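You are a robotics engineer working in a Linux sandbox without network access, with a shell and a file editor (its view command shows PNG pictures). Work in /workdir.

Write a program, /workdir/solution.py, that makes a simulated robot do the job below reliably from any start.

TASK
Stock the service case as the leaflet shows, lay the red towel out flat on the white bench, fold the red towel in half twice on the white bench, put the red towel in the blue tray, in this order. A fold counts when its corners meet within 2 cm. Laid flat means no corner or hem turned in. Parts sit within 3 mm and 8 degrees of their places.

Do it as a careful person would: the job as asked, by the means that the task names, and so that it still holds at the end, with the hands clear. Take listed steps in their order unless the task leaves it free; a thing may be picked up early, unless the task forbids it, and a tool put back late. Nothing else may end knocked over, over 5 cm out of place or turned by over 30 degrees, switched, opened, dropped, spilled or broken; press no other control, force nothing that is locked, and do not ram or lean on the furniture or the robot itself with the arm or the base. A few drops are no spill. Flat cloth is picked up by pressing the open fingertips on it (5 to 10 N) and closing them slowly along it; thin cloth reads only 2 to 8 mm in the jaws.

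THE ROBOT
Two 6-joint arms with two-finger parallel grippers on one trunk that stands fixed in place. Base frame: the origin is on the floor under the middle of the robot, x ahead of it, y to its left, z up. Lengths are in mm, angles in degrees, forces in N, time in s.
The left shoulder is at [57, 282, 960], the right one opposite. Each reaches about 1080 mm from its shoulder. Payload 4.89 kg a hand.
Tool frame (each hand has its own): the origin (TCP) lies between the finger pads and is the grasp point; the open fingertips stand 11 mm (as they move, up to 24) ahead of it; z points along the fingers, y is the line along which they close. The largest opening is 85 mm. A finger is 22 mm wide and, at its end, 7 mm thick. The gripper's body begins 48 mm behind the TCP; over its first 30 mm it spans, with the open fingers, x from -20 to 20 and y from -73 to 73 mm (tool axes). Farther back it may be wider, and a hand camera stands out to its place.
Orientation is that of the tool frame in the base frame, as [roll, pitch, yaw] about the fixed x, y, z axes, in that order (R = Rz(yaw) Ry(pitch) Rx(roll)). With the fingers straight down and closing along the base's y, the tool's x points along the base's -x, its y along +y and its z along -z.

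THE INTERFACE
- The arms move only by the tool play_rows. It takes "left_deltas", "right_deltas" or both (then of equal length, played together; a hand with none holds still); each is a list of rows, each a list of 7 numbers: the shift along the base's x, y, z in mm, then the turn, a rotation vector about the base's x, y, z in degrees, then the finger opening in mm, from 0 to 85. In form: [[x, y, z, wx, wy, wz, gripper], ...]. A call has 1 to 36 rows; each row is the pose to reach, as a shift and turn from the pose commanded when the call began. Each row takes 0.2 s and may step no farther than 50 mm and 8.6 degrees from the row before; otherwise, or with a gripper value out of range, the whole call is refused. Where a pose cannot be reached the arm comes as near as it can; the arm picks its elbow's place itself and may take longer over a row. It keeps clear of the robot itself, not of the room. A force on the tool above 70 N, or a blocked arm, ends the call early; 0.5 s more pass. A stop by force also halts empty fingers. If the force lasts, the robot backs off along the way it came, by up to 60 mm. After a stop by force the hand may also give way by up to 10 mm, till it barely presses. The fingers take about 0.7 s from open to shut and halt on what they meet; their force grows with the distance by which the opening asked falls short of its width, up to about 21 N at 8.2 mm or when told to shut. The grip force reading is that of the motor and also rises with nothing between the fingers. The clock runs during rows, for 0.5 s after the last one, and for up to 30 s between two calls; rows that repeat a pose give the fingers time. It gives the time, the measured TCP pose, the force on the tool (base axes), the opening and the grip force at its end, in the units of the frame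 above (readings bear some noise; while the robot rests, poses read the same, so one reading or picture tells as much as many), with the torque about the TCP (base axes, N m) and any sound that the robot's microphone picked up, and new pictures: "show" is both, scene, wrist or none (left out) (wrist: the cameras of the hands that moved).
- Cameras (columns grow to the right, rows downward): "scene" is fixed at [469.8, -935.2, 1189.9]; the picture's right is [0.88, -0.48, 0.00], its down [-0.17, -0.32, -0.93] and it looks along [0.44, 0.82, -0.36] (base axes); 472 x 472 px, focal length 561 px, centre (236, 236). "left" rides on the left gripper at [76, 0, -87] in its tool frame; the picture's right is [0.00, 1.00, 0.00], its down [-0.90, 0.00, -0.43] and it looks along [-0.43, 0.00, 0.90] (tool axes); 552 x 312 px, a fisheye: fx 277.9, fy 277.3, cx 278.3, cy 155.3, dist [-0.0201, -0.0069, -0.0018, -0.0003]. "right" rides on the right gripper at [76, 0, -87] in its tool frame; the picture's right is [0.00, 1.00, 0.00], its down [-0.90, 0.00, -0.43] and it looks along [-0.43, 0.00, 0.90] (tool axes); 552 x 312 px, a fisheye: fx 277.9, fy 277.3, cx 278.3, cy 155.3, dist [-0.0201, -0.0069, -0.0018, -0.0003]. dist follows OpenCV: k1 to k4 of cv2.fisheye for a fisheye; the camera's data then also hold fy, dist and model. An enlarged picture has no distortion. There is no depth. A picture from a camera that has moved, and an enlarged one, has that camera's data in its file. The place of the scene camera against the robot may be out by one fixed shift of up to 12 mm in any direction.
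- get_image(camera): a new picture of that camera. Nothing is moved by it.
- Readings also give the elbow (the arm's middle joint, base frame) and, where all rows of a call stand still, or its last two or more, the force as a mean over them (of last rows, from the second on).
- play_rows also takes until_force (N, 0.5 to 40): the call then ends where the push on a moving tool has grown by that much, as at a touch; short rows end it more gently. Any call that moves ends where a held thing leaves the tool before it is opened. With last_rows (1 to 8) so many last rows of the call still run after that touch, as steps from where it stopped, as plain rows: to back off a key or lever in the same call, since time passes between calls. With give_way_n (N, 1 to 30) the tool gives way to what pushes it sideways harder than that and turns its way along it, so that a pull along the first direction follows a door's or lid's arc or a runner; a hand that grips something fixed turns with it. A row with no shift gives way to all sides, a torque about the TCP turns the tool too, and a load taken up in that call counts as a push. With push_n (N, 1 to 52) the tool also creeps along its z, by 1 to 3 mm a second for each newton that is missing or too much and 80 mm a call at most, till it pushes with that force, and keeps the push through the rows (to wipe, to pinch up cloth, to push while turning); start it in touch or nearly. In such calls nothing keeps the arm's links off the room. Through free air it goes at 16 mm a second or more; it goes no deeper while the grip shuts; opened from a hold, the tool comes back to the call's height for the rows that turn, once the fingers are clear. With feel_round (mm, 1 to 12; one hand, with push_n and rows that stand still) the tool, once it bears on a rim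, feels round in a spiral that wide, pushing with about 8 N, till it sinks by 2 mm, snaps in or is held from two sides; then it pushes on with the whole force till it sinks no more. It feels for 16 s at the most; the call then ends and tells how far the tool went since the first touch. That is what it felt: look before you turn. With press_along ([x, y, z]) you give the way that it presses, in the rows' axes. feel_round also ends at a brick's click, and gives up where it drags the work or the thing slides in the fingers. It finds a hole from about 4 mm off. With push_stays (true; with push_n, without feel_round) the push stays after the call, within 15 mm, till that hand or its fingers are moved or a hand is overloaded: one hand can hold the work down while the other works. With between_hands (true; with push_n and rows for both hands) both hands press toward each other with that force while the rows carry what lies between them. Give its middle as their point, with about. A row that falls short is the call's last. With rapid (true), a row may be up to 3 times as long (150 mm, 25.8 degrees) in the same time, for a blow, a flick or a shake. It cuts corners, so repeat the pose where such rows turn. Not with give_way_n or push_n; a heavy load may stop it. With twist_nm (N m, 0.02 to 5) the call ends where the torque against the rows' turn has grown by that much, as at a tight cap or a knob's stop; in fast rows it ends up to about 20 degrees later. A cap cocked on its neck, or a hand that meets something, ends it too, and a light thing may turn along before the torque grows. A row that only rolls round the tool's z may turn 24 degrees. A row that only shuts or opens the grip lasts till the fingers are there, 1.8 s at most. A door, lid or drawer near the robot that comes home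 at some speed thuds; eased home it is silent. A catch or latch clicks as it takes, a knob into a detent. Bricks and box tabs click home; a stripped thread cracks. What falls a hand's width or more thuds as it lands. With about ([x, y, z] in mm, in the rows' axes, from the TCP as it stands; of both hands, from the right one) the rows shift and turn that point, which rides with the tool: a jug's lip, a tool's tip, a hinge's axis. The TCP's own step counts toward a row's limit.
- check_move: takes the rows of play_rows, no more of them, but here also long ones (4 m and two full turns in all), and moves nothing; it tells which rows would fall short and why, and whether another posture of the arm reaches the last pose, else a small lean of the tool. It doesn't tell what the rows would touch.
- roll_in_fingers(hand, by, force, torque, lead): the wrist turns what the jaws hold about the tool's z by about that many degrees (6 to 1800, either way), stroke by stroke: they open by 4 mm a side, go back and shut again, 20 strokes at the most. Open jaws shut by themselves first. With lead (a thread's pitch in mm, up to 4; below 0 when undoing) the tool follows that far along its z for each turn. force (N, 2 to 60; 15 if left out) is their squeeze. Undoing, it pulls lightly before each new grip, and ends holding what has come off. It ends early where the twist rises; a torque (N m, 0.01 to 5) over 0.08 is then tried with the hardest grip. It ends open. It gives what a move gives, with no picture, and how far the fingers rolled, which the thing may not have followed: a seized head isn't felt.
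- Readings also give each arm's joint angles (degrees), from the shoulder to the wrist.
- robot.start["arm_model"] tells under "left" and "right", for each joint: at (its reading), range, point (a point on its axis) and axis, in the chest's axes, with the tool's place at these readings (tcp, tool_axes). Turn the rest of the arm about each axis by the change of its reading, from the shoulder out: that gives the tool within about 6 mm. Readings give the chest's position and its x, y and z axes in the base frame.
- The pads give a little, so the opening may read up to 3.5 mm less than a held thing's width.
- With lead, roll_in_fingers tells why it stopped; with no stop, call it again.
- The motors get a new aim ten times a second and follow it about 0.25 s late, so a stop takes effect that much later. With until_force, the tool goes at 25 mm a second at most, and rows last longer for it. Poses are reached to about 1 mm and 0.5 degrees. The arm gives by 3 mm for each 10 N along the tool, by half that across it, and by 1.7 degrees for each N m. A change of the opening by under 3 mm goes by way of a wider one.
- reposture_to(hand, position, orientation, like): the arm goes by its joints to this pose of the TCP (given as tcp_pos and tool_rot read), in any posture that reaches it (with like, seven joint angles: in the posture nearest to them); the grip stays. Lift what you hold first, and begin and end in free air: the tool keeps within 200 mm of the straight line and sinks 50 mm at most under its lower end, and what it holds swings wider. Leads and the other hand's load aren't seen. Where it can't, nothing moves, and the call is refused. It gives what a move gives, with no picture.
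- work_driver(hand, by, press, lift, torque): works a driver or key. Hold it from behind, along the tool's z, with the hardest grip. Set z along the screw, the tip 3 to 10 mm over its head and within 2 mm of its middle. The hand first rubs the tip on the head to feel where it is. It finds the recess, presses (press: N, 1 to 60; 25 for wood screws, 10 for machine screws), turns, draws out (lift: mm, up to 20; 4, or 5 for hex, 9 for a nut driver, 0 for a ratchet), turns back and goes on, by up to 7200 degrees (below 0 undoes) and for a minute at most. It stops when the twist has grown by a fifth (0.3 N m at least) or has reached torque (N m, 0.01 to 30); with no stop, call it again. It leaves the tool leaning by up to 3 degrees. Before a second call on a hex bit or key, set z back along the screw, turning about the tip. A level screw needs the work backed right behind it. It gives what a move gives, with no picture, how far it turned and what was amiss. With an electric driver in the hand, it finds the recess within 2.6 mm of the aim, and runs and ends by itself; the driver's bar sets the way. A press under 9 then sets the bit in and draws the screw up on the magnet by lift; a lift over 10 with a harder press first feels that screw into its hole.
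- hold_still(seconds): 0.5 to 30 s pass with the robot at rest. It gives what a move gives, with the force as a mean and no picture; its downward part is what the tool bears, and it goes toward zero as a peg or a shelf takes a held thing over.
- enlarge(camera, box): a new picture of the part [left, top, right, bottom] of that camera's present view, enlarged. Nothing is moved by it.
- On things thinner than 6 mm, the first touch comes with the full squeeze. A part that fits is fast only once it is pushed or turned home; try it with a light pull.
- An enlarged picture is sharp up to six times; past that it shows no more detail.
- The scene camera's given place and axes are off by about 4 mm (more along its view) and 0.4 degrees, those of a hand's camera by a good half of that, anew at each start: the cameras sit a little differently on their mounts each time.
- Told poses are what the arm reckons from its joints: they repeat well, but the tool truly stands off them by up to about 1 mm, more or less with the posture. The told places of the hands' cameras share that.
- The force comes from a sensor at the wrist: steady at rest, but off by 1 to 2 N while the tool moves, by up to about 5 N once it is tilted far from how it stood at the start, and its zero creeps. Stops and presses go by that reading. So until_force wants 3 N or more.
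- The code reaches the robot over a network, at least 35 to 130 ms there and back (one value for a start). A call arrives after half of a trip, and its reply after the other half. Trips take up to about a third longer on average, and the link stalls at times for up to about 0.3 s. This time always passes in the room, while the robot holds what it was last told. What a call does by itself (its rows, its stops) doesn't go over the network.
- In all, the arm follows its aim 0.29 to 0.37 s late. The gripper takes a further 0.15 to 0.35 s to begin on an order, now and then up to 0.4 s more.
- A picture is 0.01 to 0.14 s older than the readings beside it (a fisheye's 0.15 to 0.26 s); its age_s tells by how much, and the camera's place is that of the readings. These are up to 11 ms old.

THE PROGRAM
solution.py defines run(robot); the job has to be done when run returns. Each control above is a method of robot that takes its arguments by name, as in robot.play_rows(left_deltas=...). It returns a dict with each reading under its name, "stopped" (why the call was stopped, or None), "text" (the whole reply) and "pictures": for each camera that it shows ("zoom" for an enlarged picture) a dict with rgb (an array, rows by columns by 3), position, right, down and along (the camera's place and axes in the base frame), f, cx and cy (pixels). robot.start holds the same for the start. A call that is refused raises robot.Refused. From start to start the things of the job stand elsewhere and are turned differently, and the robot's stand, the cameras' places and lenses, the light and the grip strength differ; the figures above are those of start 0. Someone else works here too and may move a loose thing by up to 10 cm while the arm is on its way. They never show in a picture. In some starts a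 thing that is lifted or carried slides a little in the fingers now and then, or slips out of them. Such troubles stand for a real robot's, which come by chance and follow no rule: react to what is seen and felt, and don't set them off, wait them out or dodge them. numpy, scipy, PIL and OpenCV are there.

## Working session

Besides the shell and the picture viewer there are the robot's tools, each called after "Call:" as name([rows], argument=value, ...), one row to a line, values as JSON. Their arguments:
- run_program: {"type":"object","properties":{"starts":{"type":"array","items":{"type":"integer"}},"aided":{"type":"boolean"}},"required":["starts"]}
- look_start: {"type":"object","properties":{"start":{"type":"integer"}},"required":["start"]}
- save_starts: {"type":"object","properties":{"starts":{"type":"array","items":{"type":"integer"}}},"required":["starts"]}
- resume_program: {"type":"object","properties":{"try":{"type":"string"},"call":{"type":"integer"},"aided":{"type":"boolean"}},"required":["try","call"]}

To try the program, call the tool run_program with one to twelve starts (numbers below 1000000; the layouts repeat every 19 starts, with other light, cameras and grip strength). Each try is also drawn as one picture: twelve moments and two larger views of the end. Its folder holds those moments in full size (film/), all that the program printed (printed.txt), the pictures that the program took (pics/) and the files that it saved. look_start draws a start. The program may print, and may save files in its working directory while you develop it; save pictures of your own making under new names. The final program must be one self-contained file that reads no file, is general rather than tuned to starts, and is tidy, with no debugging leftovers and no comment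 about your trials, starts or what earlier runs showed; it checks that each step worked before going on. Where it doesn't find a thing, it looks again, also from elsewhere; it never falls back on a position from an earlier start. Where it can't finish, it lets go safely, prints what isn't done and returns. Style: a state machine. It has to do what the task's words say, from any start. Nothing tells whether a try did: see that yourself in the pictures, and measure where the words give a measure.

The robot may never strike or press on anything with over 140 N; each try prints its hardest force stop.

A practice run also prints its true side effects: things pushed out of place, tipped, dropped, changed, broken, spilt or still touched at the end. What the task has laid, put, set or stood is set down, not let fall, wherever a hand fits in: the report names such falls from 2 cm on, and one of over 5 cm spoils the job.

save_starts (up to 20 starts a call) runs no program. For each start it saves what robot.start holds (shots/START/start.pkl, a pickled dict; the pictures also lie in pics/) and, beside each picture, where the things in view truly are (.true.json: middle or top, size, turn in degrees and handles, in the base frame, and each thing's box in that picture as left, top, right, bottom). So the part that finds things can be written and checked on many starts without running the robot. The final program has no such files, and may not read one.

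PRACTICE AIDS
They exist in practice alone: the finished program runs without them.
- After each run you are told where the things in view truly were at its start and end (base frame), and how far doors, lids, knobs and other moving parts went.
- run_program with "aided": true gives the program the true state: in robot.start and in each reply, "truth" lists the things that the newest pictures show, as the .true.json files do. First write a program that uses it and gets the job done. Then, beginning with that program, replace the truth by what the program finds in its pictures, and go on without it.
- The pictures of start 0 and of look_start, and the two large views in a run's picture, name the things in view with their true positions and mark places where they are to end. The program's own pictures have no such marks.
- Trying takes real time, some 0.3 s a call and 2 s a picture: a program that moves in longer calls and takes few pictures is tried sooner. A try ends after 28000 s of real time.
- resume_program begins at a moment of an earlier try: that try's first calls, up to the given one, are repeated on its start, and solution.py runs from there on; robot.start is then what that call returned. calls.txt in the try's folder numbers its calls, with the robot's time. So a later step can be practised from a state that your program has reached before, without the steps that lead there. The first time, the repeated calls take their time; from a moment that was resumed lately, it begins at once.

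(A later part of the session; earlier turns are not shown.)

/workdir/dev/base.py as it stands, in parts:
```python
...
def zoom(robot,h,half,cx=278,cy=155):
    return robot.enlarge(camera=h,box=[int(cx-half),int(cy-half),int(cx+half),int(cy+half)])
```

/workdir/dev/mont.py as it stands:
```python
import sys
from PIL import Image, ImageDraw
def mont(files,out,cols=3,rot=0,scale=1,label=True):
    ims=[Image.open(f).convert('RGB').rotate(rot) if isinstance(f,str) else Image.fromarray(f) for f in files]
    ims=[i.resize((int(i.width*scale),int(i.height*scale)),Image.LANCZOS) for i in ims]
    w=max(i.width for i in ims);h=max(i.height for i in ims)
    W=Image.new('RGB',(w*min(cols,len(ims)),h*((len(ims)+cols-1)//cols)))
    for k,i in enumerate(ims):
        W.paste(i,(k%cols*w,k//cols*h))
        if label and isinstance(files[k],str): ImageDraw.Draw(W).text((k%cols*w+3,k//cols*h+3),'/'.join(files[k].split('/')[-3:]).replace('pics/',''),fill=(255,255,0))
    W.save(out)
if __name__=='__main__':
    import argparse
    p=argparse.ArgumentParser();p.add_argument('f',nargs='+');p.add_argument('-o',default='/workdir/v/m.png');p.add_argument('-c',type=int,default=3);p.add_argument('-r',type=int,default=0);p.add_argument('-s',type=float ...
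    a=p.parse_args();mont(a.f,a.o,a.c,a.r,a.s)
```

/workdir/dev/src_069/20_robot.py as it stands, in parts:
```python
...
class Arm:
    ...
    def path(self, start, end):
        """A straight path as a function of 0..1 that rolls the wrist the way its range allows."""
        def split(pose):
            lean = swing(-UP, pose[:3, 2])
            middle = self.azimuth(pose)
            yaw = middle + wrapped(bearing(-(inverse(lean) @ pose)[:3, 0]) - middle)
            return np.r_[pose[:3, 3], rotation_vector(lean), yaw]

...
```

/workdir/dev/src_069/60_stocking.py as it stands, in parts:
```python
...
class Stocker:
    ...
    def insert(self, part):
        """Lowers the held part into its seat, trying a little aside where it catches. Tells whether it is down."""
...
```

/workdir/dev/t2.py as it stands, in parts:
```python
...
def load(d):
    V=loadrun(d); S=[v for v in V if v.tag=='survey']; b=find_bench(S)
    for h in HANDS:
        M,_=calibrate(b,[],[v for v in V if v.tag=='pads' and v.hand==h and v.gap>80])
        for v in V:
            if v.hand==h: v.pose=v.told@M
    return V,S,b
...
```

Call:
run_program(starts=[130,131,132,133,134,135,136,137])

```text
start 130: the program ran to its end; ended at 860 s after 472 calls; force stops 0; side effects: none; picture: runs/069_start130/film.png
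truly, at the start (base frame, mm): service case middle [923.0, -286.0, 756.0], turned -83.0 degrees; belt carton middle [708.0, -219.0, 775.0], turned 175.0 degrees; rod oil bottle middle [791.0, -100.0, 778.0], turned -31.0 degrees; swab tube middle [786.0, -208.0, 781.0], turned -82.0 degrees; spare feed motor middle [716.0, -395.0, 769.0], turned 15.0 degrees; grease pot middle [626.0, -232.0, 758.0], turned -100.0 degrees; fuse carton middle [689.0, -34.0, 760.0], turned 87.0 degrees; flanged idler middle [745.0, -332.0, 749.0], turned -168.0 degrees; idler spring middle [679.0, -319.0, 761.0], turned 150.0 degrees; small tape roll middle [676.0, -469.0, 749.0], turned -177.0 degrees; red towel middle [728.0, 368.0, 759.0], its own corners [[705.0, 397.0, 741.0], [667.0, 264.0, 741.0], [725.0, 264.0, 766.0], [825.0, 468.0, 741.0]], 29% lying open; white bench top [945.0, 50.0, 740.0], turned -90.0 degrees; blue tray top [1088.0, 272.0, 744.0], turned -67.0 degrees; spring stand middle [655.0, -375.0, 749.0], turned 0.0 degrees
truly, at the end (base frame, mm): service case middle [923.0, -286.0, 756.0], turned -83.0 degrees; belt carton middle [962.0, -217.0, 780.0], turned 97.0 degrees; rod oil bottle middle [969.0, -280.0, 783.0], turned -76.0 degrees; swab tube middle [977.0, -344.0, 786.0], turned -96.0 degrees; spare feed motor middle [916.0, -223.0, 774.0], turned 29.0 degrees; grease pot middle [923.0, -287.0, 763.0], turned -83.0 degrees; fuse carton middle [931.0, -351.0, 765.0], turned 97.0 degrees; flanged idler middle [869.0, -229.0, 766.0], turned -163.0 degrees; idler spring middle [876.0, -292.0, 766.0], turned 166.0 degrees; small tape roll middle [884.0, -356.0, 766.0], turned -163.0 degrees; red towel middle [1080.0, 271.0, 747.0], its own corners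 [[979.0, 321.0, 746.0], [983.0, 324.0, 745.0], [985.0, 320.0, 756.0], [982.0, 320.0, 748.0]], 27% lying open; white bench top [945.0, 50.0, 740.0], turned -90.0 degrees; blue tray top [1088.0, 272.0, 744.0], turned -67.0 degrees; spring stand middle [655.0, -375.0, 749.0], turned 0.0 degrees
The job is done.

start 131: the program ran to its end; ended at 809 s after 439 calls; force stops 0; side effects: none; picture: runs/069_start131/film.png
truly, at the start (base frame, mm): service case middle [955.0, -374.0, 756.0], turned -101.0 degrees; belt carton middle [786.0, -503.0, 775.0], turned -17.0 degrees; rod oil bottle middle [762.0, -413.0, 778.0], turned -63.0 degrees; swab tube middle [793.0, -68.0, 781.0], turned -91.0 degrees; spare feed motor middle [669.0, -207.0, 769.0], turned 44.0 degrees; grease pot middle [793.0, -266.0, 758.0], turned 50.0 degrees; fuse carton middle [693.0, -465.0, 760.0], turned 85.0 degrees; flanged idler middle [643.0, -20.0, 749.0], turned -179.0 degrees; idler spring middle [723.0, -325.0, 761.0], turned -132.0 degrees; small tape roll middle [882.0, -148.0, 749.0], turned -46.0 degrees; red towel middle [723.0, 400.0, 761.0], its own corners [[694.0, 444.0, 741.0], [657.0, 298.0, 741.0], [725.0, 301.0, 761.0], [804.0, 511.0, 741.0]], 27% lying open; white bench top [945.0, 50.0, 740.0], turned -90.0 degrees; blue tray top [1040.0, 411.0, 744.0], turned -105.0 degrees; spring stand middle [655.0, -375.0, 749.0], turned 0.0 degrees
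truly, at the end (base frame, mm): service case middle [955.0, -374.0, 756.0], turned -101.0 degrees; belt carton middle [1014.0, -320.0, 780.0], turned 79.0 degrees; rod oil bottle middle [1000.0, -383.0, 783.0], turned -98.0 degrees; swab tube middle [988.0, -446.0, 786.0], turned -120.0 degrees; spare feed motor middle [967.0, -311.0, 774.0], turned 39.0 degrees; grease pot middle [955.0, -374.0, 763.0], turned 79.0 degrees; fuse carton middle [943.0, -437.0, 765.0], turned 79.0 degrees; flanged idler middle [921.0, -302.0, 766.0], turned 148.0 degrees; idler spring middle [909.0, -365.0, 766.0], turned -135.0 degrees; small tape roll middle [897.0, -428.0, 766.0], turned -81.0 degrees; red towel middle [1032.0, 416.0, 747.0], its own corners [[983.0, 517.0, 747.0], [985.0, 517.0, 745.0], [994.0, 517.0, 752.0], [987.0, 517.0, 748.0]], 27% lying open; white bench top [945.0, 50.0, 740.0], turned -90.0 degrees; blue tray top [1038.0, 410.0, 744.0], turned -105.0 degrees; spring stand middle [655.0, -375.0, 749.0], turned 0.0 degrees
The job is done.

start 132: the program ran to its end; ended at 1445 s after 713 calls; force stops 0; side effects: none; picture: runs/069_start132/film.png
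truly, at the start (base frame, mm): service case middle [896.0, -84.0, 756.0], turned 91.0 degrees; belt carton middle [864.0, -272.0, 775.0], turned -15.0 degrees; rod oil bottle middle [962.0, -305.0, 778.0], turned -171.0 degrees; swab tube middle [769.0, -190.0, 781.0], turned -91.0 degrees; spare feed motor middle [775.0, -353.0, 769.0], turned 47.0 degrees; grease pot middle [771.0, -136.0, 758.0], turned -134.0 degrees; fuse carton middle [763.0, -261.0, 760.0], turned -62.0 degrees; flanged idler middle [652.0, -115.0, 749.0], turned 36.0 degrees; idler spring middle [670.0, -16.0, 761.0], turned 138.0 degrees; small tape roll middle [691.0, -220.0, 749.0], turned -59.0 degrees; red towel middle [749.0, 323.0, 762.0], its own corners [[725.0, 361.0, 741.0], [669.0, 236.0, 741.0], [712.0, 235.0, 773.0], [846.0, 418.0, 741.0]], 27% lying open; white bench top [945.0, 50.0, 740.0], turned -90.0 degrees; blue tray top [1003.0, 287.0, 744.0], turned -76.0 degrees; spring stand middle [655.0, -375.0, 749.0], turned 0.0 degrees; blue tray middle [1003.0, 287.0, 755.0], turned -76.0 degrees
truly, at the end (base frame, mm): service case middle [896.0, -84.0, 756.0], turned 91.0 degrees; belt carton middle [850.0, -150.0, 780.0], turned 91.0 degrees; rod oil bottle middle [848.0, -85.0, 783.0], turned -137.0 degrees; swab tube middle [848.0, -21.0, 786.0], turned -119.0 degrees; spare feed motor middle [897.0, -149.0, 774.0], turned 66.0 degrees; grease pot middle [895.0, -85.0, 763.0], turned -89.0 degrees; fuse carton middle [894.0, -20.0, 765.0], turned -88.0 degrees; flanged idler middle [944.0, -147.0, 766.0], turned 23.0 degrees; idler spring middle [942.0, -83.0, 766.0], turned 128.0 degrees; small tape roll middle [942.0, -19.0, 766.0], turned -46.0 degrees; red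 towel middle [701.0, 382.0, 763.0], its own corners [[736.0, 405.0, 741.0], [695.0, 347.0, 782.0], [668.0, 441.0, 752.0], [753.0, 351.0, 742.0]], 18% lying open; white bench top [945.0, 50.0, 740.0], turned -90.0 degrees; blue tray top [1004.0, 288.0, 744.0], turned -76.0 degrees; spring stand middle [655.0, -375.0, 749.0], turned 0.0 degrees
fill_tray: the towel cannot be taken that far
check_towel: the second fold went wrong: it has not the size and shape that it should have
take_far_corner: the pinch caught too little cloth
take_far_corner: the pinch caught too little cloth
take_far_corner: the right hand did not get where it was sent
regain_towel: the right hand did not get where it was sent
set_towel_down: the right hand did not get where it was sent
set_towel_down: the right hand did not get where it was sent
set_towel_down: the right hand did not get where it was sent
set_towel_down: the right hand did not get where it was sent
set_towel_down: the right hand did not get where it was sent
set_towel_down: the right hand did not get where it was sent
set_towel_down: the right hand did not get where it was sent
set_towel_down: the right hand did not get where it was sent
set_towel_down: the right hand did not get where it was sent
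set_towel_down: the right hand did not get where it was sent
set_towel_down: the right hand did not get where it was sent
give_up: the right hand did not get where it was sent
give_up: the right hand did not get where it was sent
Not done: laying the towel out flat; the first fold; the second fold; putting the towel in the tray; sliding the tray back to its place

start 133: the program ran to its end; ended at 807 s after 432 calls; force stops 0; side effects: none; picture: runs/069_start133/film.png
truly, at the start (base frame, mm): service case middle [961.0, -314.0, 756.0], turned -79.0 degrees; belt carton middle [800.0, -22.0, 775.0], turned -78.0 degrees; rod oil bottle middle [721.0, -459.0, 778.0], turned 40.0 degrees; swab tube middle [913.0, -152.0, 781.0], turned -69.0 degrees; spare feed motor middle [811.0, -377.0, 769.0], turned -75.0 degrees; grease pot middle [824.0, -121.0, 758.0], turned 66.0 degrees; fuse carton middle [728.0, -394.0, 760.0], turned 48.0 degrees; flanged idler middle [607.0, -190.0, 749.0], turned 99.0 degrees; idler spring middle [670.0, -255.0, 761.0], turned 166.0 degrees; small tape roll middle [728.0, -159.0, 749.0], turned 157.0 degrees; red towel middle [759.0, 352.0, 760.0], its own corners [[718.0, 371.0, 741.0], [713.0, 229.0, 746.0], [801.0, 264.0, 773.0], [848.0, 452.0, 741.0]], 29% lying open; white bench top [945.0, 50.0, 740.0], turned -90.0 degrees; blue tray top [1090.0, 406.0, 744.0], turned -107.0 degrees; spring stand middle [655.0, -375.0, 749.0], turned 0.0 degrees
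truly, at the end (base frame, mm): service case middle [961.0, -314.0, 756.0], turned -79.0 degrees; belt carton middle [995.0, -242.0, 780.0], turned -79.0 degrees; rod oil bottle middle [1007.0, -306.0, 783.0], turned 53.0 degrees; swab tube middle [1020.0, -368.0, 786.0], turned -88.0 degrees; spare feed motor middle [949.0, -250.0, 774.0], turned -71.0 degrees; grease pot middle [960.0, -314.0, 763.0], turned 101.0 degrees; fuse carton middle [972.0, -377.0, 765.0], turned 101.0 degrees; flanged idler middle [903.0, -260.0, 766.0], turned 103.0 degrees; idler spring middle [914.0, -323.0, 766.0], turned 164.0 degrees; small tape roll middle [927.0, -385.0, 766.0], turned 140.0 degrees; red towel middle [1082.0, 409.0, 747.0], its own corners [[1038.0, 512.0, 748.0], [1038.0, 512.0, 745.0], [1047.0, 512.0, 752.0], [1041.0, 511.0, 749.0]], 27% lying open; white bench top [945.0, 50.0, 740.0], turned -90.0 degrees; blue tray top [1089.0, 405.0, 744.0], turned -107.0 degrees; spring stand middle [655.0, -375.0, 749.0], turned 0.0 degrees
The job is done.

start 134: the program ran to its end; ended at 822 s after 459 calls; force stops 0; side effects: none; picture: runs/069_start134/film.png
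truly, at the start (base frame, mm): service case middle [914.0, -401.0, 756.0], turned 98.0 degrees; belt carton middle [660.0, -487.0, 775.0], turned -102.0 degrees; rod oil bottle middle [696.0, -93.0, 778.0], turned 159.0 degrees; swab tube middle [813.0, -169.0, 781.0], turned -68.0 degrees; spare feed motor middle [883.0, -123.0, 769.0], turned -146.0 degrees; grease pot middle [774.0, -358.0, 758.0], turned -99.0 degrees; fuse carton middle [648.0, -161.0, 760.0], turned 15.0 degrees; flanged idler middle [754.0, -468.0, 749.0], turned -153.0 degrees; idler spring middle [725.0, -166.0, 761.0], turned 46.0 degrees; small tape roll middle [713.0, -272.0, 749.0], turned 177.0 degrees; red towel middle [751.0, 323.0, 760.0], its own corners [[713.0, 338.0, 741.0], [693.0, 201.0, 742.0], [776.0, 234.0, 776.0], [816.0, 439.0, 741.0]], 34% lying open; white bench top [945.0, 50.0, 740.0], turned -90.0 degrees; blue tray top [1107.0, 302.0, 744.0], turned -85.0 degrees; spring stand middle [655.0, -375.0, 749.0], turned 0.0 degrees
truly, at the end (base frame, mm): service case middle [914.0, -401.0, 756.0], turned 98.0 degrees; belt carton middle [876.0, -472.0, 780.0], turned -82.0 degrees; rod oil bottle middle [867.0, -408.0, 783.0], turned 119.0 degrees; swab tube middle [858.0, -345.0, 786.0], turned -89.0 degrees; spare feed motor middle [923.0, -465.0, 774.0], turned -171.0 degrees; grease pot middle [914.0, -402.0, 763.0], turned -82.0 degrees; fuse carton middle [905.0, -338.0, 765.0], turned 98.0 degrees; flanged idler middle [970.0, -457.0, 766.0], turned -147.0 degrees; idler spring middle [960.0, -394.0, 766.0], turned 37.0 degrees; small tape roll middle [951.0, -331.0, 766.0], turned -147.0 degrees; red towel middle [1100.0, 296.0, 748.0], its own corners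 [[1041.0, 203.0, 748.0], [1042.0, 204.0, 747.0], [1034.0, 207.0, 745.0], [1040.0, 205.0, 750.0]], 26% lying open; white bench top [945.0, 50.0, 740.0], turned -90.0 degrees; blue tray top [1106.0, 301.0, 744.0], turned -85.0 degrees; spring stand middle [655.0, -375.0, 749.0], turned 0.0 degrees
The job is done.

start 135: the program ran to its end; ended at 2737 s after 1237 calls; force stops 0; side effects: none; picture: runs/069_start135/film.png
truly, at the start (base frame, mm): service case middle [938.0, -344.0, 756.0], turned -61.0 degrees; belt carton middle [722.0, -295.0, 775.0], turned -151.0 degrees; rod oil bottle middle [694.0, -157.0, 778.0], turned 46.0 degrees; swab tube middle [752.0, -240.0, 781.0], turned -96.0 degrees; spare feed motor middle [642.0, -364.0, 769.0], turned 174.0 degrees; grease pot middle [786.0, -523.0, 758.0], turned 148.0 degrees; fuse carton middle [645.0, -311.0, 760.0], turned -91.0 degrees; flanged idler middle [692.0, -407.0, 749.0], turned 58.0 degrees; idler spring middle [771.0, -437.0, 761.0], turned -177.0 degrees; small tape roll middle [674.0, -537.0, 749.0], turned 51.0 degrees; red towel middle [735.0, 224.0, 761.0], its own corners [[712.0, 249.0, 742.0], [665.0, 132.0, 741.0], [698.0, 138.0, 771.0], [831.0, 353.0, 743.0]], 27% lying open; white bench top [945.0, -50.0, 740.0], turned -90.0 degrees; blue tray top [995.0, 208.0, 744.0], turned -73.0 degrees; spring stand middle [655.0, -475.0, 749.0], turned 0.0 degrees
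truly, at the end (base frame, mm): service case middle [938.0, -344.0, 756.0], turned -61.0 degrees; belt carton middle [948.0, -264.0, 780.0], turned 119.0 degrees; rod oil bottle middle [978.0, -321.0, 783.0], turned 27.0 degrees; swab tube middle [1010.0, -376.0, 786.0], turned -146.0 degrees; spare feed motor middle [907.0, -288.0, 774.0], turned -169.0 degrees; grease pot middle [938.0, -343.0, 763.0], turned 119.0 degrees; fuse carton middle [970.0, -399.0, 765.0], turned -61.0 degrees; flanged idler middle [866.0, -311.0, 766.0], turned 67.0 degrees; idler spring middle [897.0, -367.0, 766.0], turned -166.0 degrees; small tape roll middle [929.0, -423.0, 766.0], turned 92.0 degrees; red towel middle [998.0, 203.0, 753.0], its own corners [[899.0, 271.0, 751.0], [1010.0, 183.0, 749.0], [914.0, 276.0, 753.0], [914.0, 277.0, 746.0]], 27% lying open; white bench top [945.0, -50.0, 740.0], turned -90.0 degrees; blue tray top [996.0, 207.0, 744.0], turned -75.0 degrees; spring stand middle [655.0, -475.0, 749.0], turned 0.0 degrees
check_towel: laying the towel out flat went wrong: it has not the size and shape that it should have
take_far_corner: the pinch caught too little cloth
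The job is done.

start 136: the program ran to its end; ended at 930 s after 508 calls; force stops 0; side effects: none; picture: runs/069_start136/film.png
truly, at the start (base frame, mm): service case middle [913.0, -366.0, 756.0], turned -88.0 degrees; belt carton middle [662.0, -255.0, 775.0], turned -160.0 degrees; rod oil bottle middle [759.0, -505.0, 778.0], turned -152.0 degrees; swab tube middle [774.0, -167.0, 781.0], turned -131.0 degrees; spare feed motor middle [687.0, -145.0, 769.0], turned 1.0 degrees; grease pot middle [765.0, -386.0, 758.0], turned -159.0 degrees; fuse carton middle [858.0, -544.0, 760.0], turned -18.0 degrees; flanged idler middle [640.0, -134.0, 749.0], turned 87.0 degrees; idler spring middle [771.0, -453.0, 761.0], turned -4.0 degrees; small tape roll middle [689.0, -341.0, 749.0], turned -131.0 degrees; red towel middle [745.0, 343.0, 759.0], its own corners [[707.0, 375.0, 741.0], [697.0, 231.0, 741.0], [747.0, 250.0, 771.0], [821.0, 461.0, 741.0]], 30% lying open; white bench top [945.0, -50.0, 740.0], turned -90.0 degrees; blue tray top [1066.0, 171.0, 744.0], turned -103.0 degrees; spring stand middle [655.0, -475.0, 749.0], turned 0.0 degrees
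truly, at the end (base frame, mm): service case middle [913.0, -366.0, 756.0], turned -88.0 degrees; belt carton middle [958.0, -300.0, 780.0], turned -88.0 degrees; rod oil bottle middle [960.0, -364.0, 783.0], turned -159.0 degrees; swab tube middle [962.0, -428.0, 786.0], turned -156.0 degrees; spare feed motor middle [913.0, -302.0, 774.0], turned -6.0 degrees; grease pot middle [914.0, -366.0, 763.0], turned -89.0 degrees; fuse carton middle [915.0, -429.0, 765.0], turned -88.0 degrees; flanged idler middle [865.0, -303.0, 766.0], turned 82.0 degrees; idler spring middle [866.0, -367.0, 766.0], turned 6.0 degrees; small tape roll middle [868.0, -431.0, 766.0], turned -141.0 degrees; red towel middle [1063.0, 169.0, 748.0], its own corners [[977.0, 100.0, 749.0], [978.0, 99.0, 747.0], [974.0, 106.0, 745.0], [977.0, 101.0, 754.0]], 27% lying open; white bench top [945.0, -50.0, 740.0], turned -90.0 degrees; blue tray top [1070.0, 169.0, 744.0], turned -103.0 degrees; spring stand middle [655.0, -475.0, 749.0], turned 0.0 degrees
take_next_corner: the left hand did not get where it was sent
The job is done.

start 137: the program ran to its end; ended at 828 s after 443 calls; force stops 0; side effects: none; picture: runs/069_start137/film.png
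truly, at the start (base frame, mm): service case middle [973.0, -327.0, 756.0], turned -90.0 degrees; belt carton middle [668.0, -299.0, 775.0], turned -82.0 degrees; rod oil bottle middle [727.0, -502.0, 778.0], turned -81.0 degrees; swab tube middle [809.0, -198.0, 781.0], turned -79.0 degrees; spare feed motor middle [844.0, -319.0, 769.0], turned 168.0 degrees; grease pot middle [812.0, -20.0, 758.0], turned 72.0 degrees; fuse carton middle [708.0, -120.0, 760.0], turned -168.0 degrees; flanged idler middle [741.0, -347.0, 749.0], turned -152.0 degrees; idler spring middle [728.0, 28.0, 761.0], turned 138.0 degrees; small tape roll middle [708.0, -203.0, 749.0], turned 125.0 degrees; red towel middle [744.0, 381.0, 759.0], its own corners [[711.0, 394.0, 741.0], [708.0, 256.0, 748.0], [761.0, 292.0, 772.0], [832.0, 489.0, 741.0]], 27% lying open; white bench top [945.0, 50.0, 740.0], turned -90.0 degrees; blue tray top [990.0, 341.0, 744.0], turned -97.0 degrees; spring stand middle [655.0, -375.0, 749.0], turned 0.0 degrees
truly, at the end (base frame, mm): service case middle [973.0, -327.0, 756.0], turned -90.0 degrees; belt carton middle [1021.0, -263.0, 780.0], turned -91.0 degrees; rod oil bottle middle [1020.0, -327.0, 783.0], turned -72.0 degrees; swab tube middle [1021.0, -391.0, 786.0], turned -85.0 degrees; spare feed motor middle [974.0, -263.0, 774.0], turned 177.0 degrees; grease pot middle [973.0, -327.0, 763.0], turned 90.0 degrees; fuse carton middle [973.0, -391.0, 765.0], turned 89.0 degrees; flanged idler middle [927.0, -262.0, 766.0], turned -140.0 degrees; idler spring middle [926.0, -326.0, 766.0], turned 107.0 degrees; small tape roll middle [926.0, -391.0, 766.0], turned 98.0 degrees; red towel middle [978.0, 346.0, 747.0], its own corners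 [[922.0, 439.0, 750.0], [918.0, 439.0, 748.0], [918.0, 440.0, 747.0], [925.0, 444.0, 745.0]], 27% lying open; white bench top [945.0, 50.0, 740.0], turned -90.0 degrees; blue tray top [985.0, 342.0, 744.0], turned -97.0 degrees; spring stand middle [655.0, -375.0, 749.0], turned 0.0 degrees
The job is done.
```

```bash
cd /workdir; python3 dev/mont.py $(ls runs/069_start135/pics/*zoom.png | sort -V | tail -36 | head -32) -c 8 -s 0.3 -r 180; python3 -c "
from PIL import Image; print(Image.open('v/m.png').size)"; ls runs/069_start135/pics/*zoom.png | sort -V | tail -36 | head -32 | xargs -n1 basename | tr '\n' ' '; tail -5 runs/069_start132/calls.txt | cut -c1-300
```

```text
(1320, 660)
1185_zoom.png 1187_zoom.png 1188_zoom.png 1194_zoom.png 1195_zoom.png 1207_zoom.png 1208_zoom.png 1214_zoom.png 1215_zoom.png 1223_zoom.png 1224_zoom.png 1226_zoom.png 1227_zoom.png 1229_zoom.png 1230_zoom.png 1235_zoom.png 1236_zoom.png 1243_zoom.png 1244_zoom.png 1250_zoom.png 1251_zoom.png 1253_zoom.png 1254_zoom.png 1256_zoom.png 1257_zoom.png 1263_zoom.png 1264_zoom.png 1267_zoom.png 1275_zoom.png 1277_zoom.png 1278_zoom.png 1285_zoom.png 709 1436.5 s play_rows
710 1438.9 s play_rows
711 1439.0 s enlarge
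712 1441.6 s play_rows
713 1444.9 s play_rows
```

View /workdir/v/m.png

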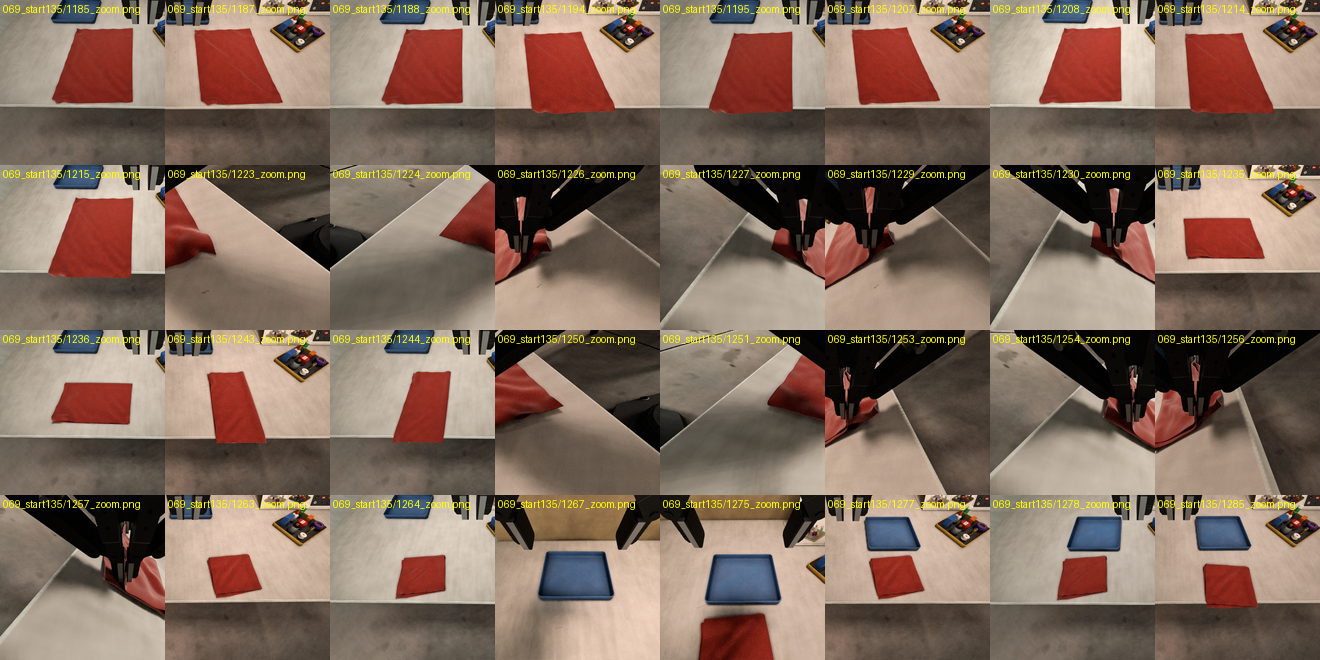

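```bash
cd /workdir && python3 - <<'E'
import sys; sys.path.insert(0,'dev')
from mont import mont
from PIL import Image
import numpy as np,glob
Z=sorted(glob.glob('runs/069_start135/pics/*zoom.png'),key=lambda f:int(f.split('/')[-1].split('_')[0]))
print([z.split('/')[-1] for z in Z[-7:]])
ims=[]
for f,box in ((Z[-7],(.2,.3,.65,.75)),(Z[-5],(.2,.3,.65,.75)),(Z[-4],(.3,.3,.75,.75)),(Z[-3],(.2,.2,.8,.8)),(Z[-2],(.2,.2,.8,.8)),(Z[-1],(.2,.2,.8,.8))):
    im=Image.open(f).convert('RGB').rotate(180); W,H=im.size
    ims.append(np.array(im.crop((box[0]*W,box[1]*H,box[2]*W,box[3]*H)).resize((400,400),Image.LANCZOS)))
mont(ims[:4]+ims[5:],'v/m.png',3)
E
```

```text
['1277_zoom.png', '1278_zoom.png', '1285_zoom.png', '1286_zoom.png', '1296_zoom.png', '1298_zoom.png', '1306_zoom.png']
```

View /workdir/v/m.png

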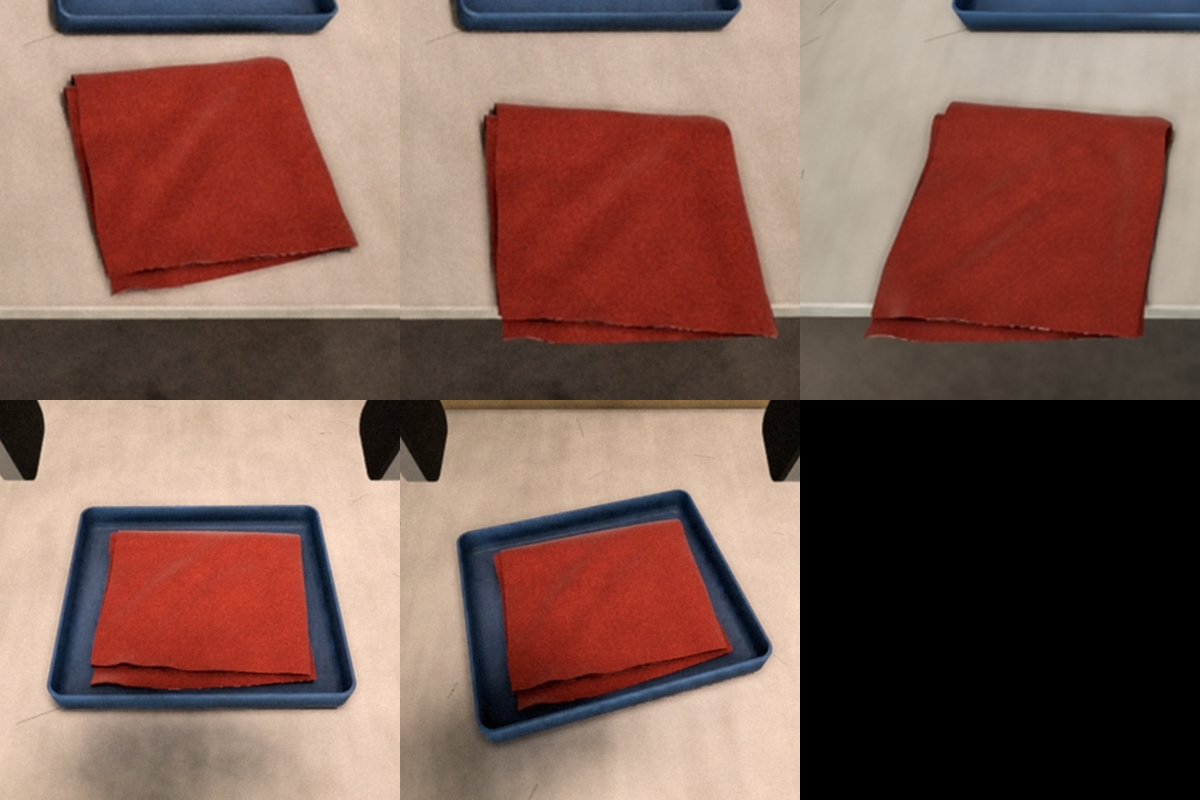

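```bash
cd /workdir && cat > dev/crop.py <<'E'
import sys; sys.path.insert(0,'/workdir/dev')
from mont import mont
from PIL import Image
import numpy as np,glob
ims=[]; size=int(sys.argv[2])
for a in sys.argv[4:]:
    n,*box=a.split(','); box=[float(b) for b in box] or [0,0,1,1]
    im=Image.open(glob.glob('/workdir/runs/%s*/pics/%03d_zoom.png'%(sys.argv[1],int(n)))[0]).convert('RGB').rotate(180); W,H=im.size
    im=im.crop((box[0]*W,box[1]*H,box[2]*W,box[3]*H)); s=size/max(im.size)
    ims.append(np.array(im.resize((int(im.width*s),int(im.height*s)),Image.LANCZOS)))
mont(ims,'/workdir/v/m.png',int(sys.argv[3]))
E
python3 dev/crop.py 069_start135 400 3 1235,.12,.2,.72,.7 1243,.2,.22,.7,.72 1244,.3,.22,.8,.72 1250 1251 1253; ls runs/069_start135; grep -n "" runs/069_start135/calls.txt | tail -60 | head -3
```

```text
calls.txt
film
film.png
pics
printed.txt
solution.py
1178:1178 2601.5 s play_rows
1179:1179 2608.6 s play_rows
1180:1180 2608.7 s enlarge
```

View /workdir/v/m.png

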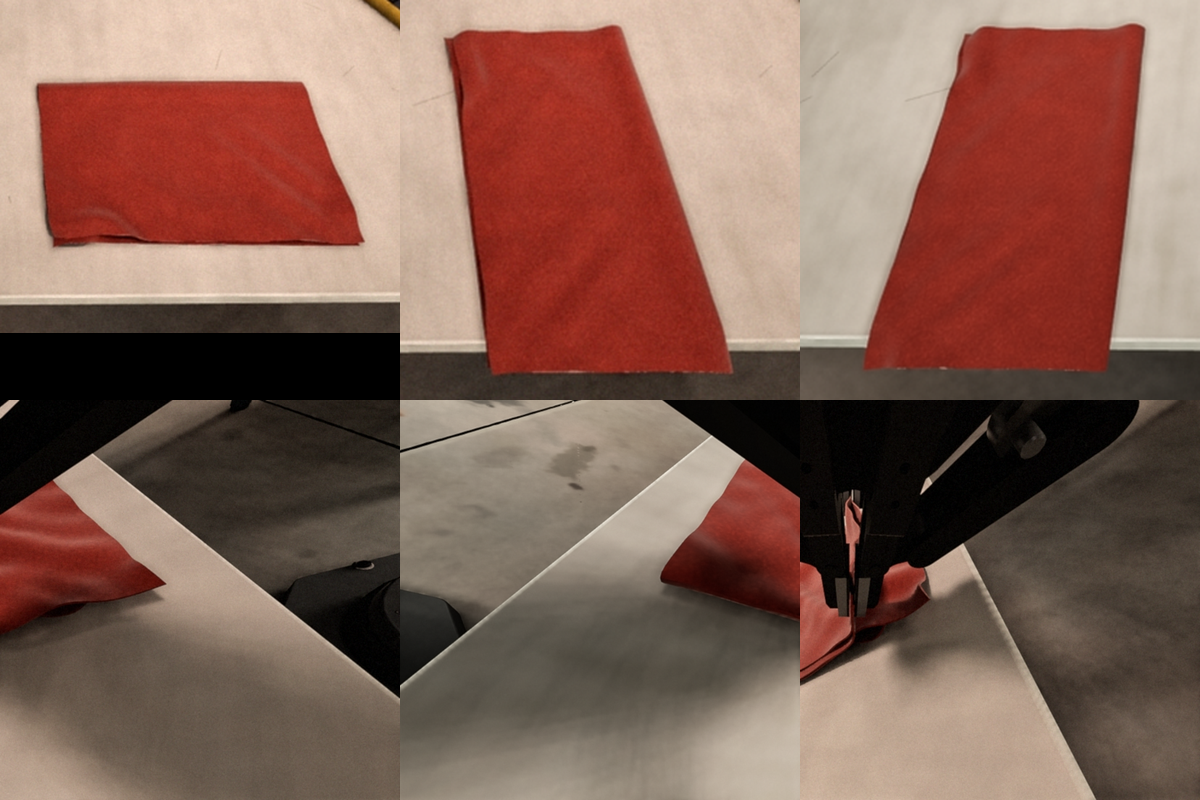

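```bash
cd /workdir && cat > dev/callof.py <<'E'
import sys,glob
d=glob.glob('/workdir/runs/'+sys.argv[1]+'*')[0]
Z=sorted(int(f.split('/')[-1].split('_')[0]) for f in glob.glob(d+'/pics/*zoom.png'))
C=[l.split()[:2] for l in open(d+'/calls.txt') if 'enlarge' in l]
lo,hi=int(sys.argv[2]),int(sys.argv[3])
print(len(Z),len(C),' '.join('%d=c%s@%d'%(z,c[0],float(c[1])) for z,c in zip(Z,C) if lo<=z<=hi))
E
python3 dev/callof.py 069_start135 1230 1300; cat > solution.py <<'E'
def run(robot):
    r=robot.enlarge(camera='left',box=[0,0,552,312])
    print([t['own_corners'] for t in r['truth'] if 'towel' in t['name']])
E
python3 - <<'E'
import sys,json,glob; sys.path.insert(0,'/workdir/dev')
from mont import mont
from PIL import Image,ImageDraw
import numpy as np
Z=sorted(glob.glob('/workdir/runs/069_start135/pics/*zoom.png'),key=lambda f:int(f.split('/')[-1].split('_')[0]))
ims=[];last=-9
for f in Z:
    c=json.load(open(f[:-3]+'json')); n=int(f.split('/')[-1].split('_')[0])
    if c['position'][2]>1240 and n>last+1:
        im=Image.open(f).convert('RGB').rotate(180); W,H=im.size; im=im.crop((0,.1*H,W,.75*H)).resize((165,108),Image.LANCZOS); ImageDraw.Draw(im).text((2,2),str(n),fill=(255,255,0)); ims.append(np.array(im)); last=n
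print(len(ims)); mont(ims,'/workdir/v/m.png',9)
E
```

```text
243 243 1230=c1160@2550 1235=c1165@2560 1236=c1166@2560 1243=c1173@2583 1244=c1174@2583 1250=c1180@2608 1251=c1181@2608 1253=c1183@2611 1254=c1184@2611 1256=c1186@2613 1257=c1187@2613 1263=c1192@2622 1264=c1193@2622 1267=c1196@2630 1275=c1204@2648 1277=c1206@2653 1278=c1207@2653 1285=c1214@2673 1286=c1215@2673 1296=c1225@2710 1298=c1227@2713
78
```

View /workdir/v/m.png

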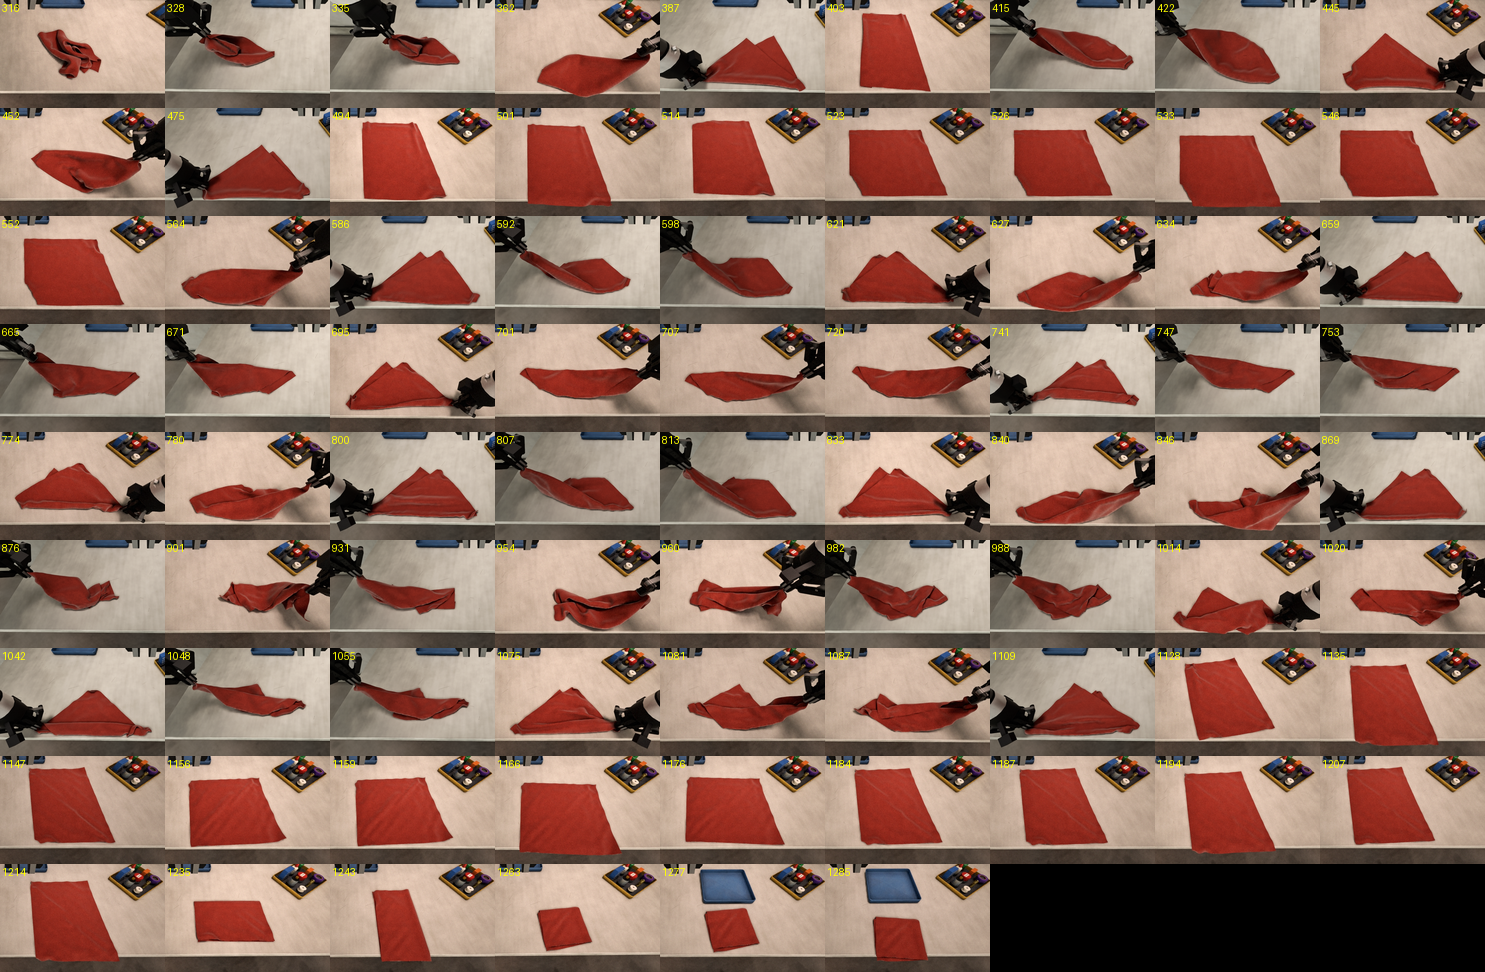

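Call:
resume_program(try="069_start135", call=1207, aided=true)

```text
start 135: the program ran to its end; ended at 2654 s after 1 calls; force stops 0; side effects: none; picture: runs/070_start135/film.png
truly, at the start (base frame, mm): service case middle [938.0, -344.0, 756.0], turned -61.0 degrees; belt carton middle [722.0, -295.0, 775.0], turned -151.0 degrees; rod oil bottle middle [694.0, -157.0, 778.0], turned 46.0 degrees; swab tube middle [752.0, -240.0, 781.0], turned -96.0 degrees; spare feed motor middle [642.0, -364.0, 769.0], turned 174.0 degrees; grease pot middle [786.0, -523.0, 758.0], turned 148.0 degrees; fuse carton middle [645.0, -311.0, 760.0], turned -91.0 degrees; flanged idler middle [692.0, -407.0, 749.0], turned 58.0 degrees; idler spring middle [771.0, -437.0, 761.0], turned -177.0 degrees; small tape roll middle [674.0, -537.0, 749.0], turned 51.0 degrees; red towel middle [735.0, 224.0, 761.0], its own corners [[712.0, 249.0, 742.0], [665.0, 132.0, 741.0], [698.0, 138.0, 771.0], [831.0, 353.0, 743.0]], 27% lying open; white bench top [945.0, -50.0, 740.0], turned -90.0 degrees; blue tray top [995.0, 208.0, 744.0], turned -73.0 degrees; spring stand middle [655.0, -475.0, 749.0], turned 0.0 degrees
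truly, at the end (base frame, mm): service case middle [938.0, -344.0, 756.0], turned -61.0 degrees; belt carton middle [948.0, -264.0, 780.0], turned 119.0 degrees; rod oil bottle middle [978.0, -321.0, 783.0], turned 27.0 degrees; swab tube middle [1010.0, -376.0, 786.0], turned -146.0 degrees; spare feed motor middle [907.0, -288.0, 774.0], turned -169.0 degrees; grease pot middle [938.0, -343.0, 763.0], turned 119.0 degrees; fuse carton middle [970.0, -399.0, 765.0], turned -61.0 degrees; flanged idler middle [866.0, -311.0, 766.0], turned 67.0 degrees; idler spring middle [897.0, -367.0, 766.0], turned -166.0 degrees; small tape roll middle [929.0, -423.0, 766.0], turned 92.0 degrees; red towel middle [697.0, 50.0, 746.0], its own corners [[608.0, 126.0, 745.0], [635.0, 124.0, 741.0], [619.0, 127.0, 744.0], [621.0, 129.0, 743.0]], 26% lying open; white bench top [945.0, -50.0, 740.0], turned -90.0 degrees; blue tray top [902.0, 29.0, 744.0], turned -90.0 degrees
[[[608.0, 126.0, 745.0], [635.0, 124.0, 741.0], [619.0, 127.0, 744.0], [621.0, 129.0, 743.0]]]
```

```bash
cd /workdir; cat dev/fresh.py; cat > dev/looks.py <<'E'
import sys,json,glob; sys.path.insert(0,'/workdir/dev')
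from mont import mont
from PIL import Image,ImageDraw
import numpy as np
Z=sorted(glob.glob('/workdir/runs/'+sys.argv[1]+'*/pics/*zoom.png'),key=lambda f:int(f.split('/')[-1].split('_')[0]))
ims=[];last=-9
for f in Z:
    c=json.load(open(f[:-3]+'json')); n=int(f.split('/')[-1].split('_')[0])
    if c['position'][2]>1240 and c['position'][1]>-800 and n>last+1:
        im=Image.open(f).convert('RGB').rotate(180); W,H=im.size; im=im.crop((0,.1*H,W,.75*H)).resize((165,108),Image.LANCZOS); ImageDraw.Draw(im).text((2,2),str(n),fill=(255,255,0)); ims.append(np.array(im)); last=n
print(len(ims)); mont(ims,'/workdir/v/m.png',8)
E
python3 dev/looks.py 069_start132; python3 dev/callof.py 069_start132 500 800
```

```text
def fresh_job(robot, run):
    """A Job at a resumed moment of a run that left no states."""
    import os
    start=_pk.load(open('/workdir/shots/%s/start.pkl'%run.split('start')[1],'rb')); now=dict(robot.start)
    robot.start.update(start); job=Job(robot); rig=job.rig; rig.reading=now; sc=job.scene
    f='/workdir/runs/%s/fresh.pkl'%run
    if os.path.exists(f):
        a,b=_pk.load(open(f,'rb')); sc.__dict__.update(a); rig.mount_error=b
    else:
        views=sc.sweep(); sc.measure_bench(views); sc.find_case(views); sc.find_tray(views); sc.find_towel(views)
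        sc.lane=max(placed(sc.case,CASE.points)[:,1].max()+205,30)
        _pk.dump(({k:getattr(sc,k) for k in 'bench case tray edge towel lane'.split()},rig.mount_error),open('fresh.pkl','wb'))
    for p in sc.parts: p.seated,p.pose=True,sc.case@shift(*p.seat)
    job.progress=STOCKED
    return job
def corner_state(job,tag=''):
    o=job.folder.look(); C=np.array(_T['red towel']['own_corners'])
    C=np.array([C[length(C[:,:2]-c).argmin()] for c in o.corners])
    print(tag,'blunt',np.array([o.tip(i,(38,120)).blunt for i in o.corner_indices]),'z',C[:,2]-741,'true sides',length(np.roll(C,-1,0)-C),_T['red towel']['lies_open'])
    return o
def closeup(job,hand,point):
    rig=job.rig; rig.travel({hand:tool_pose((point[0]-40,point[1],860),0,10)},860,85.); rig.look_at(hand,np.append(point,745),35)
29
180 180 506=c458@835 507=c459@835 517=c468@870 518=c469@871 521=c472@878 529=c480@897 532=c482@902 533=c483@902 543=c493@935 556=c505@972 570=c518@1013 592=c539@1066 598=c545@1086 620=c566@1130 626=c572@1152 632=c578@1173 657=c602@1222 674=c618@1262 675=c619@1262 685=c629@1294 708=c651@1343 761=c703@1422 769=c711@1439
```

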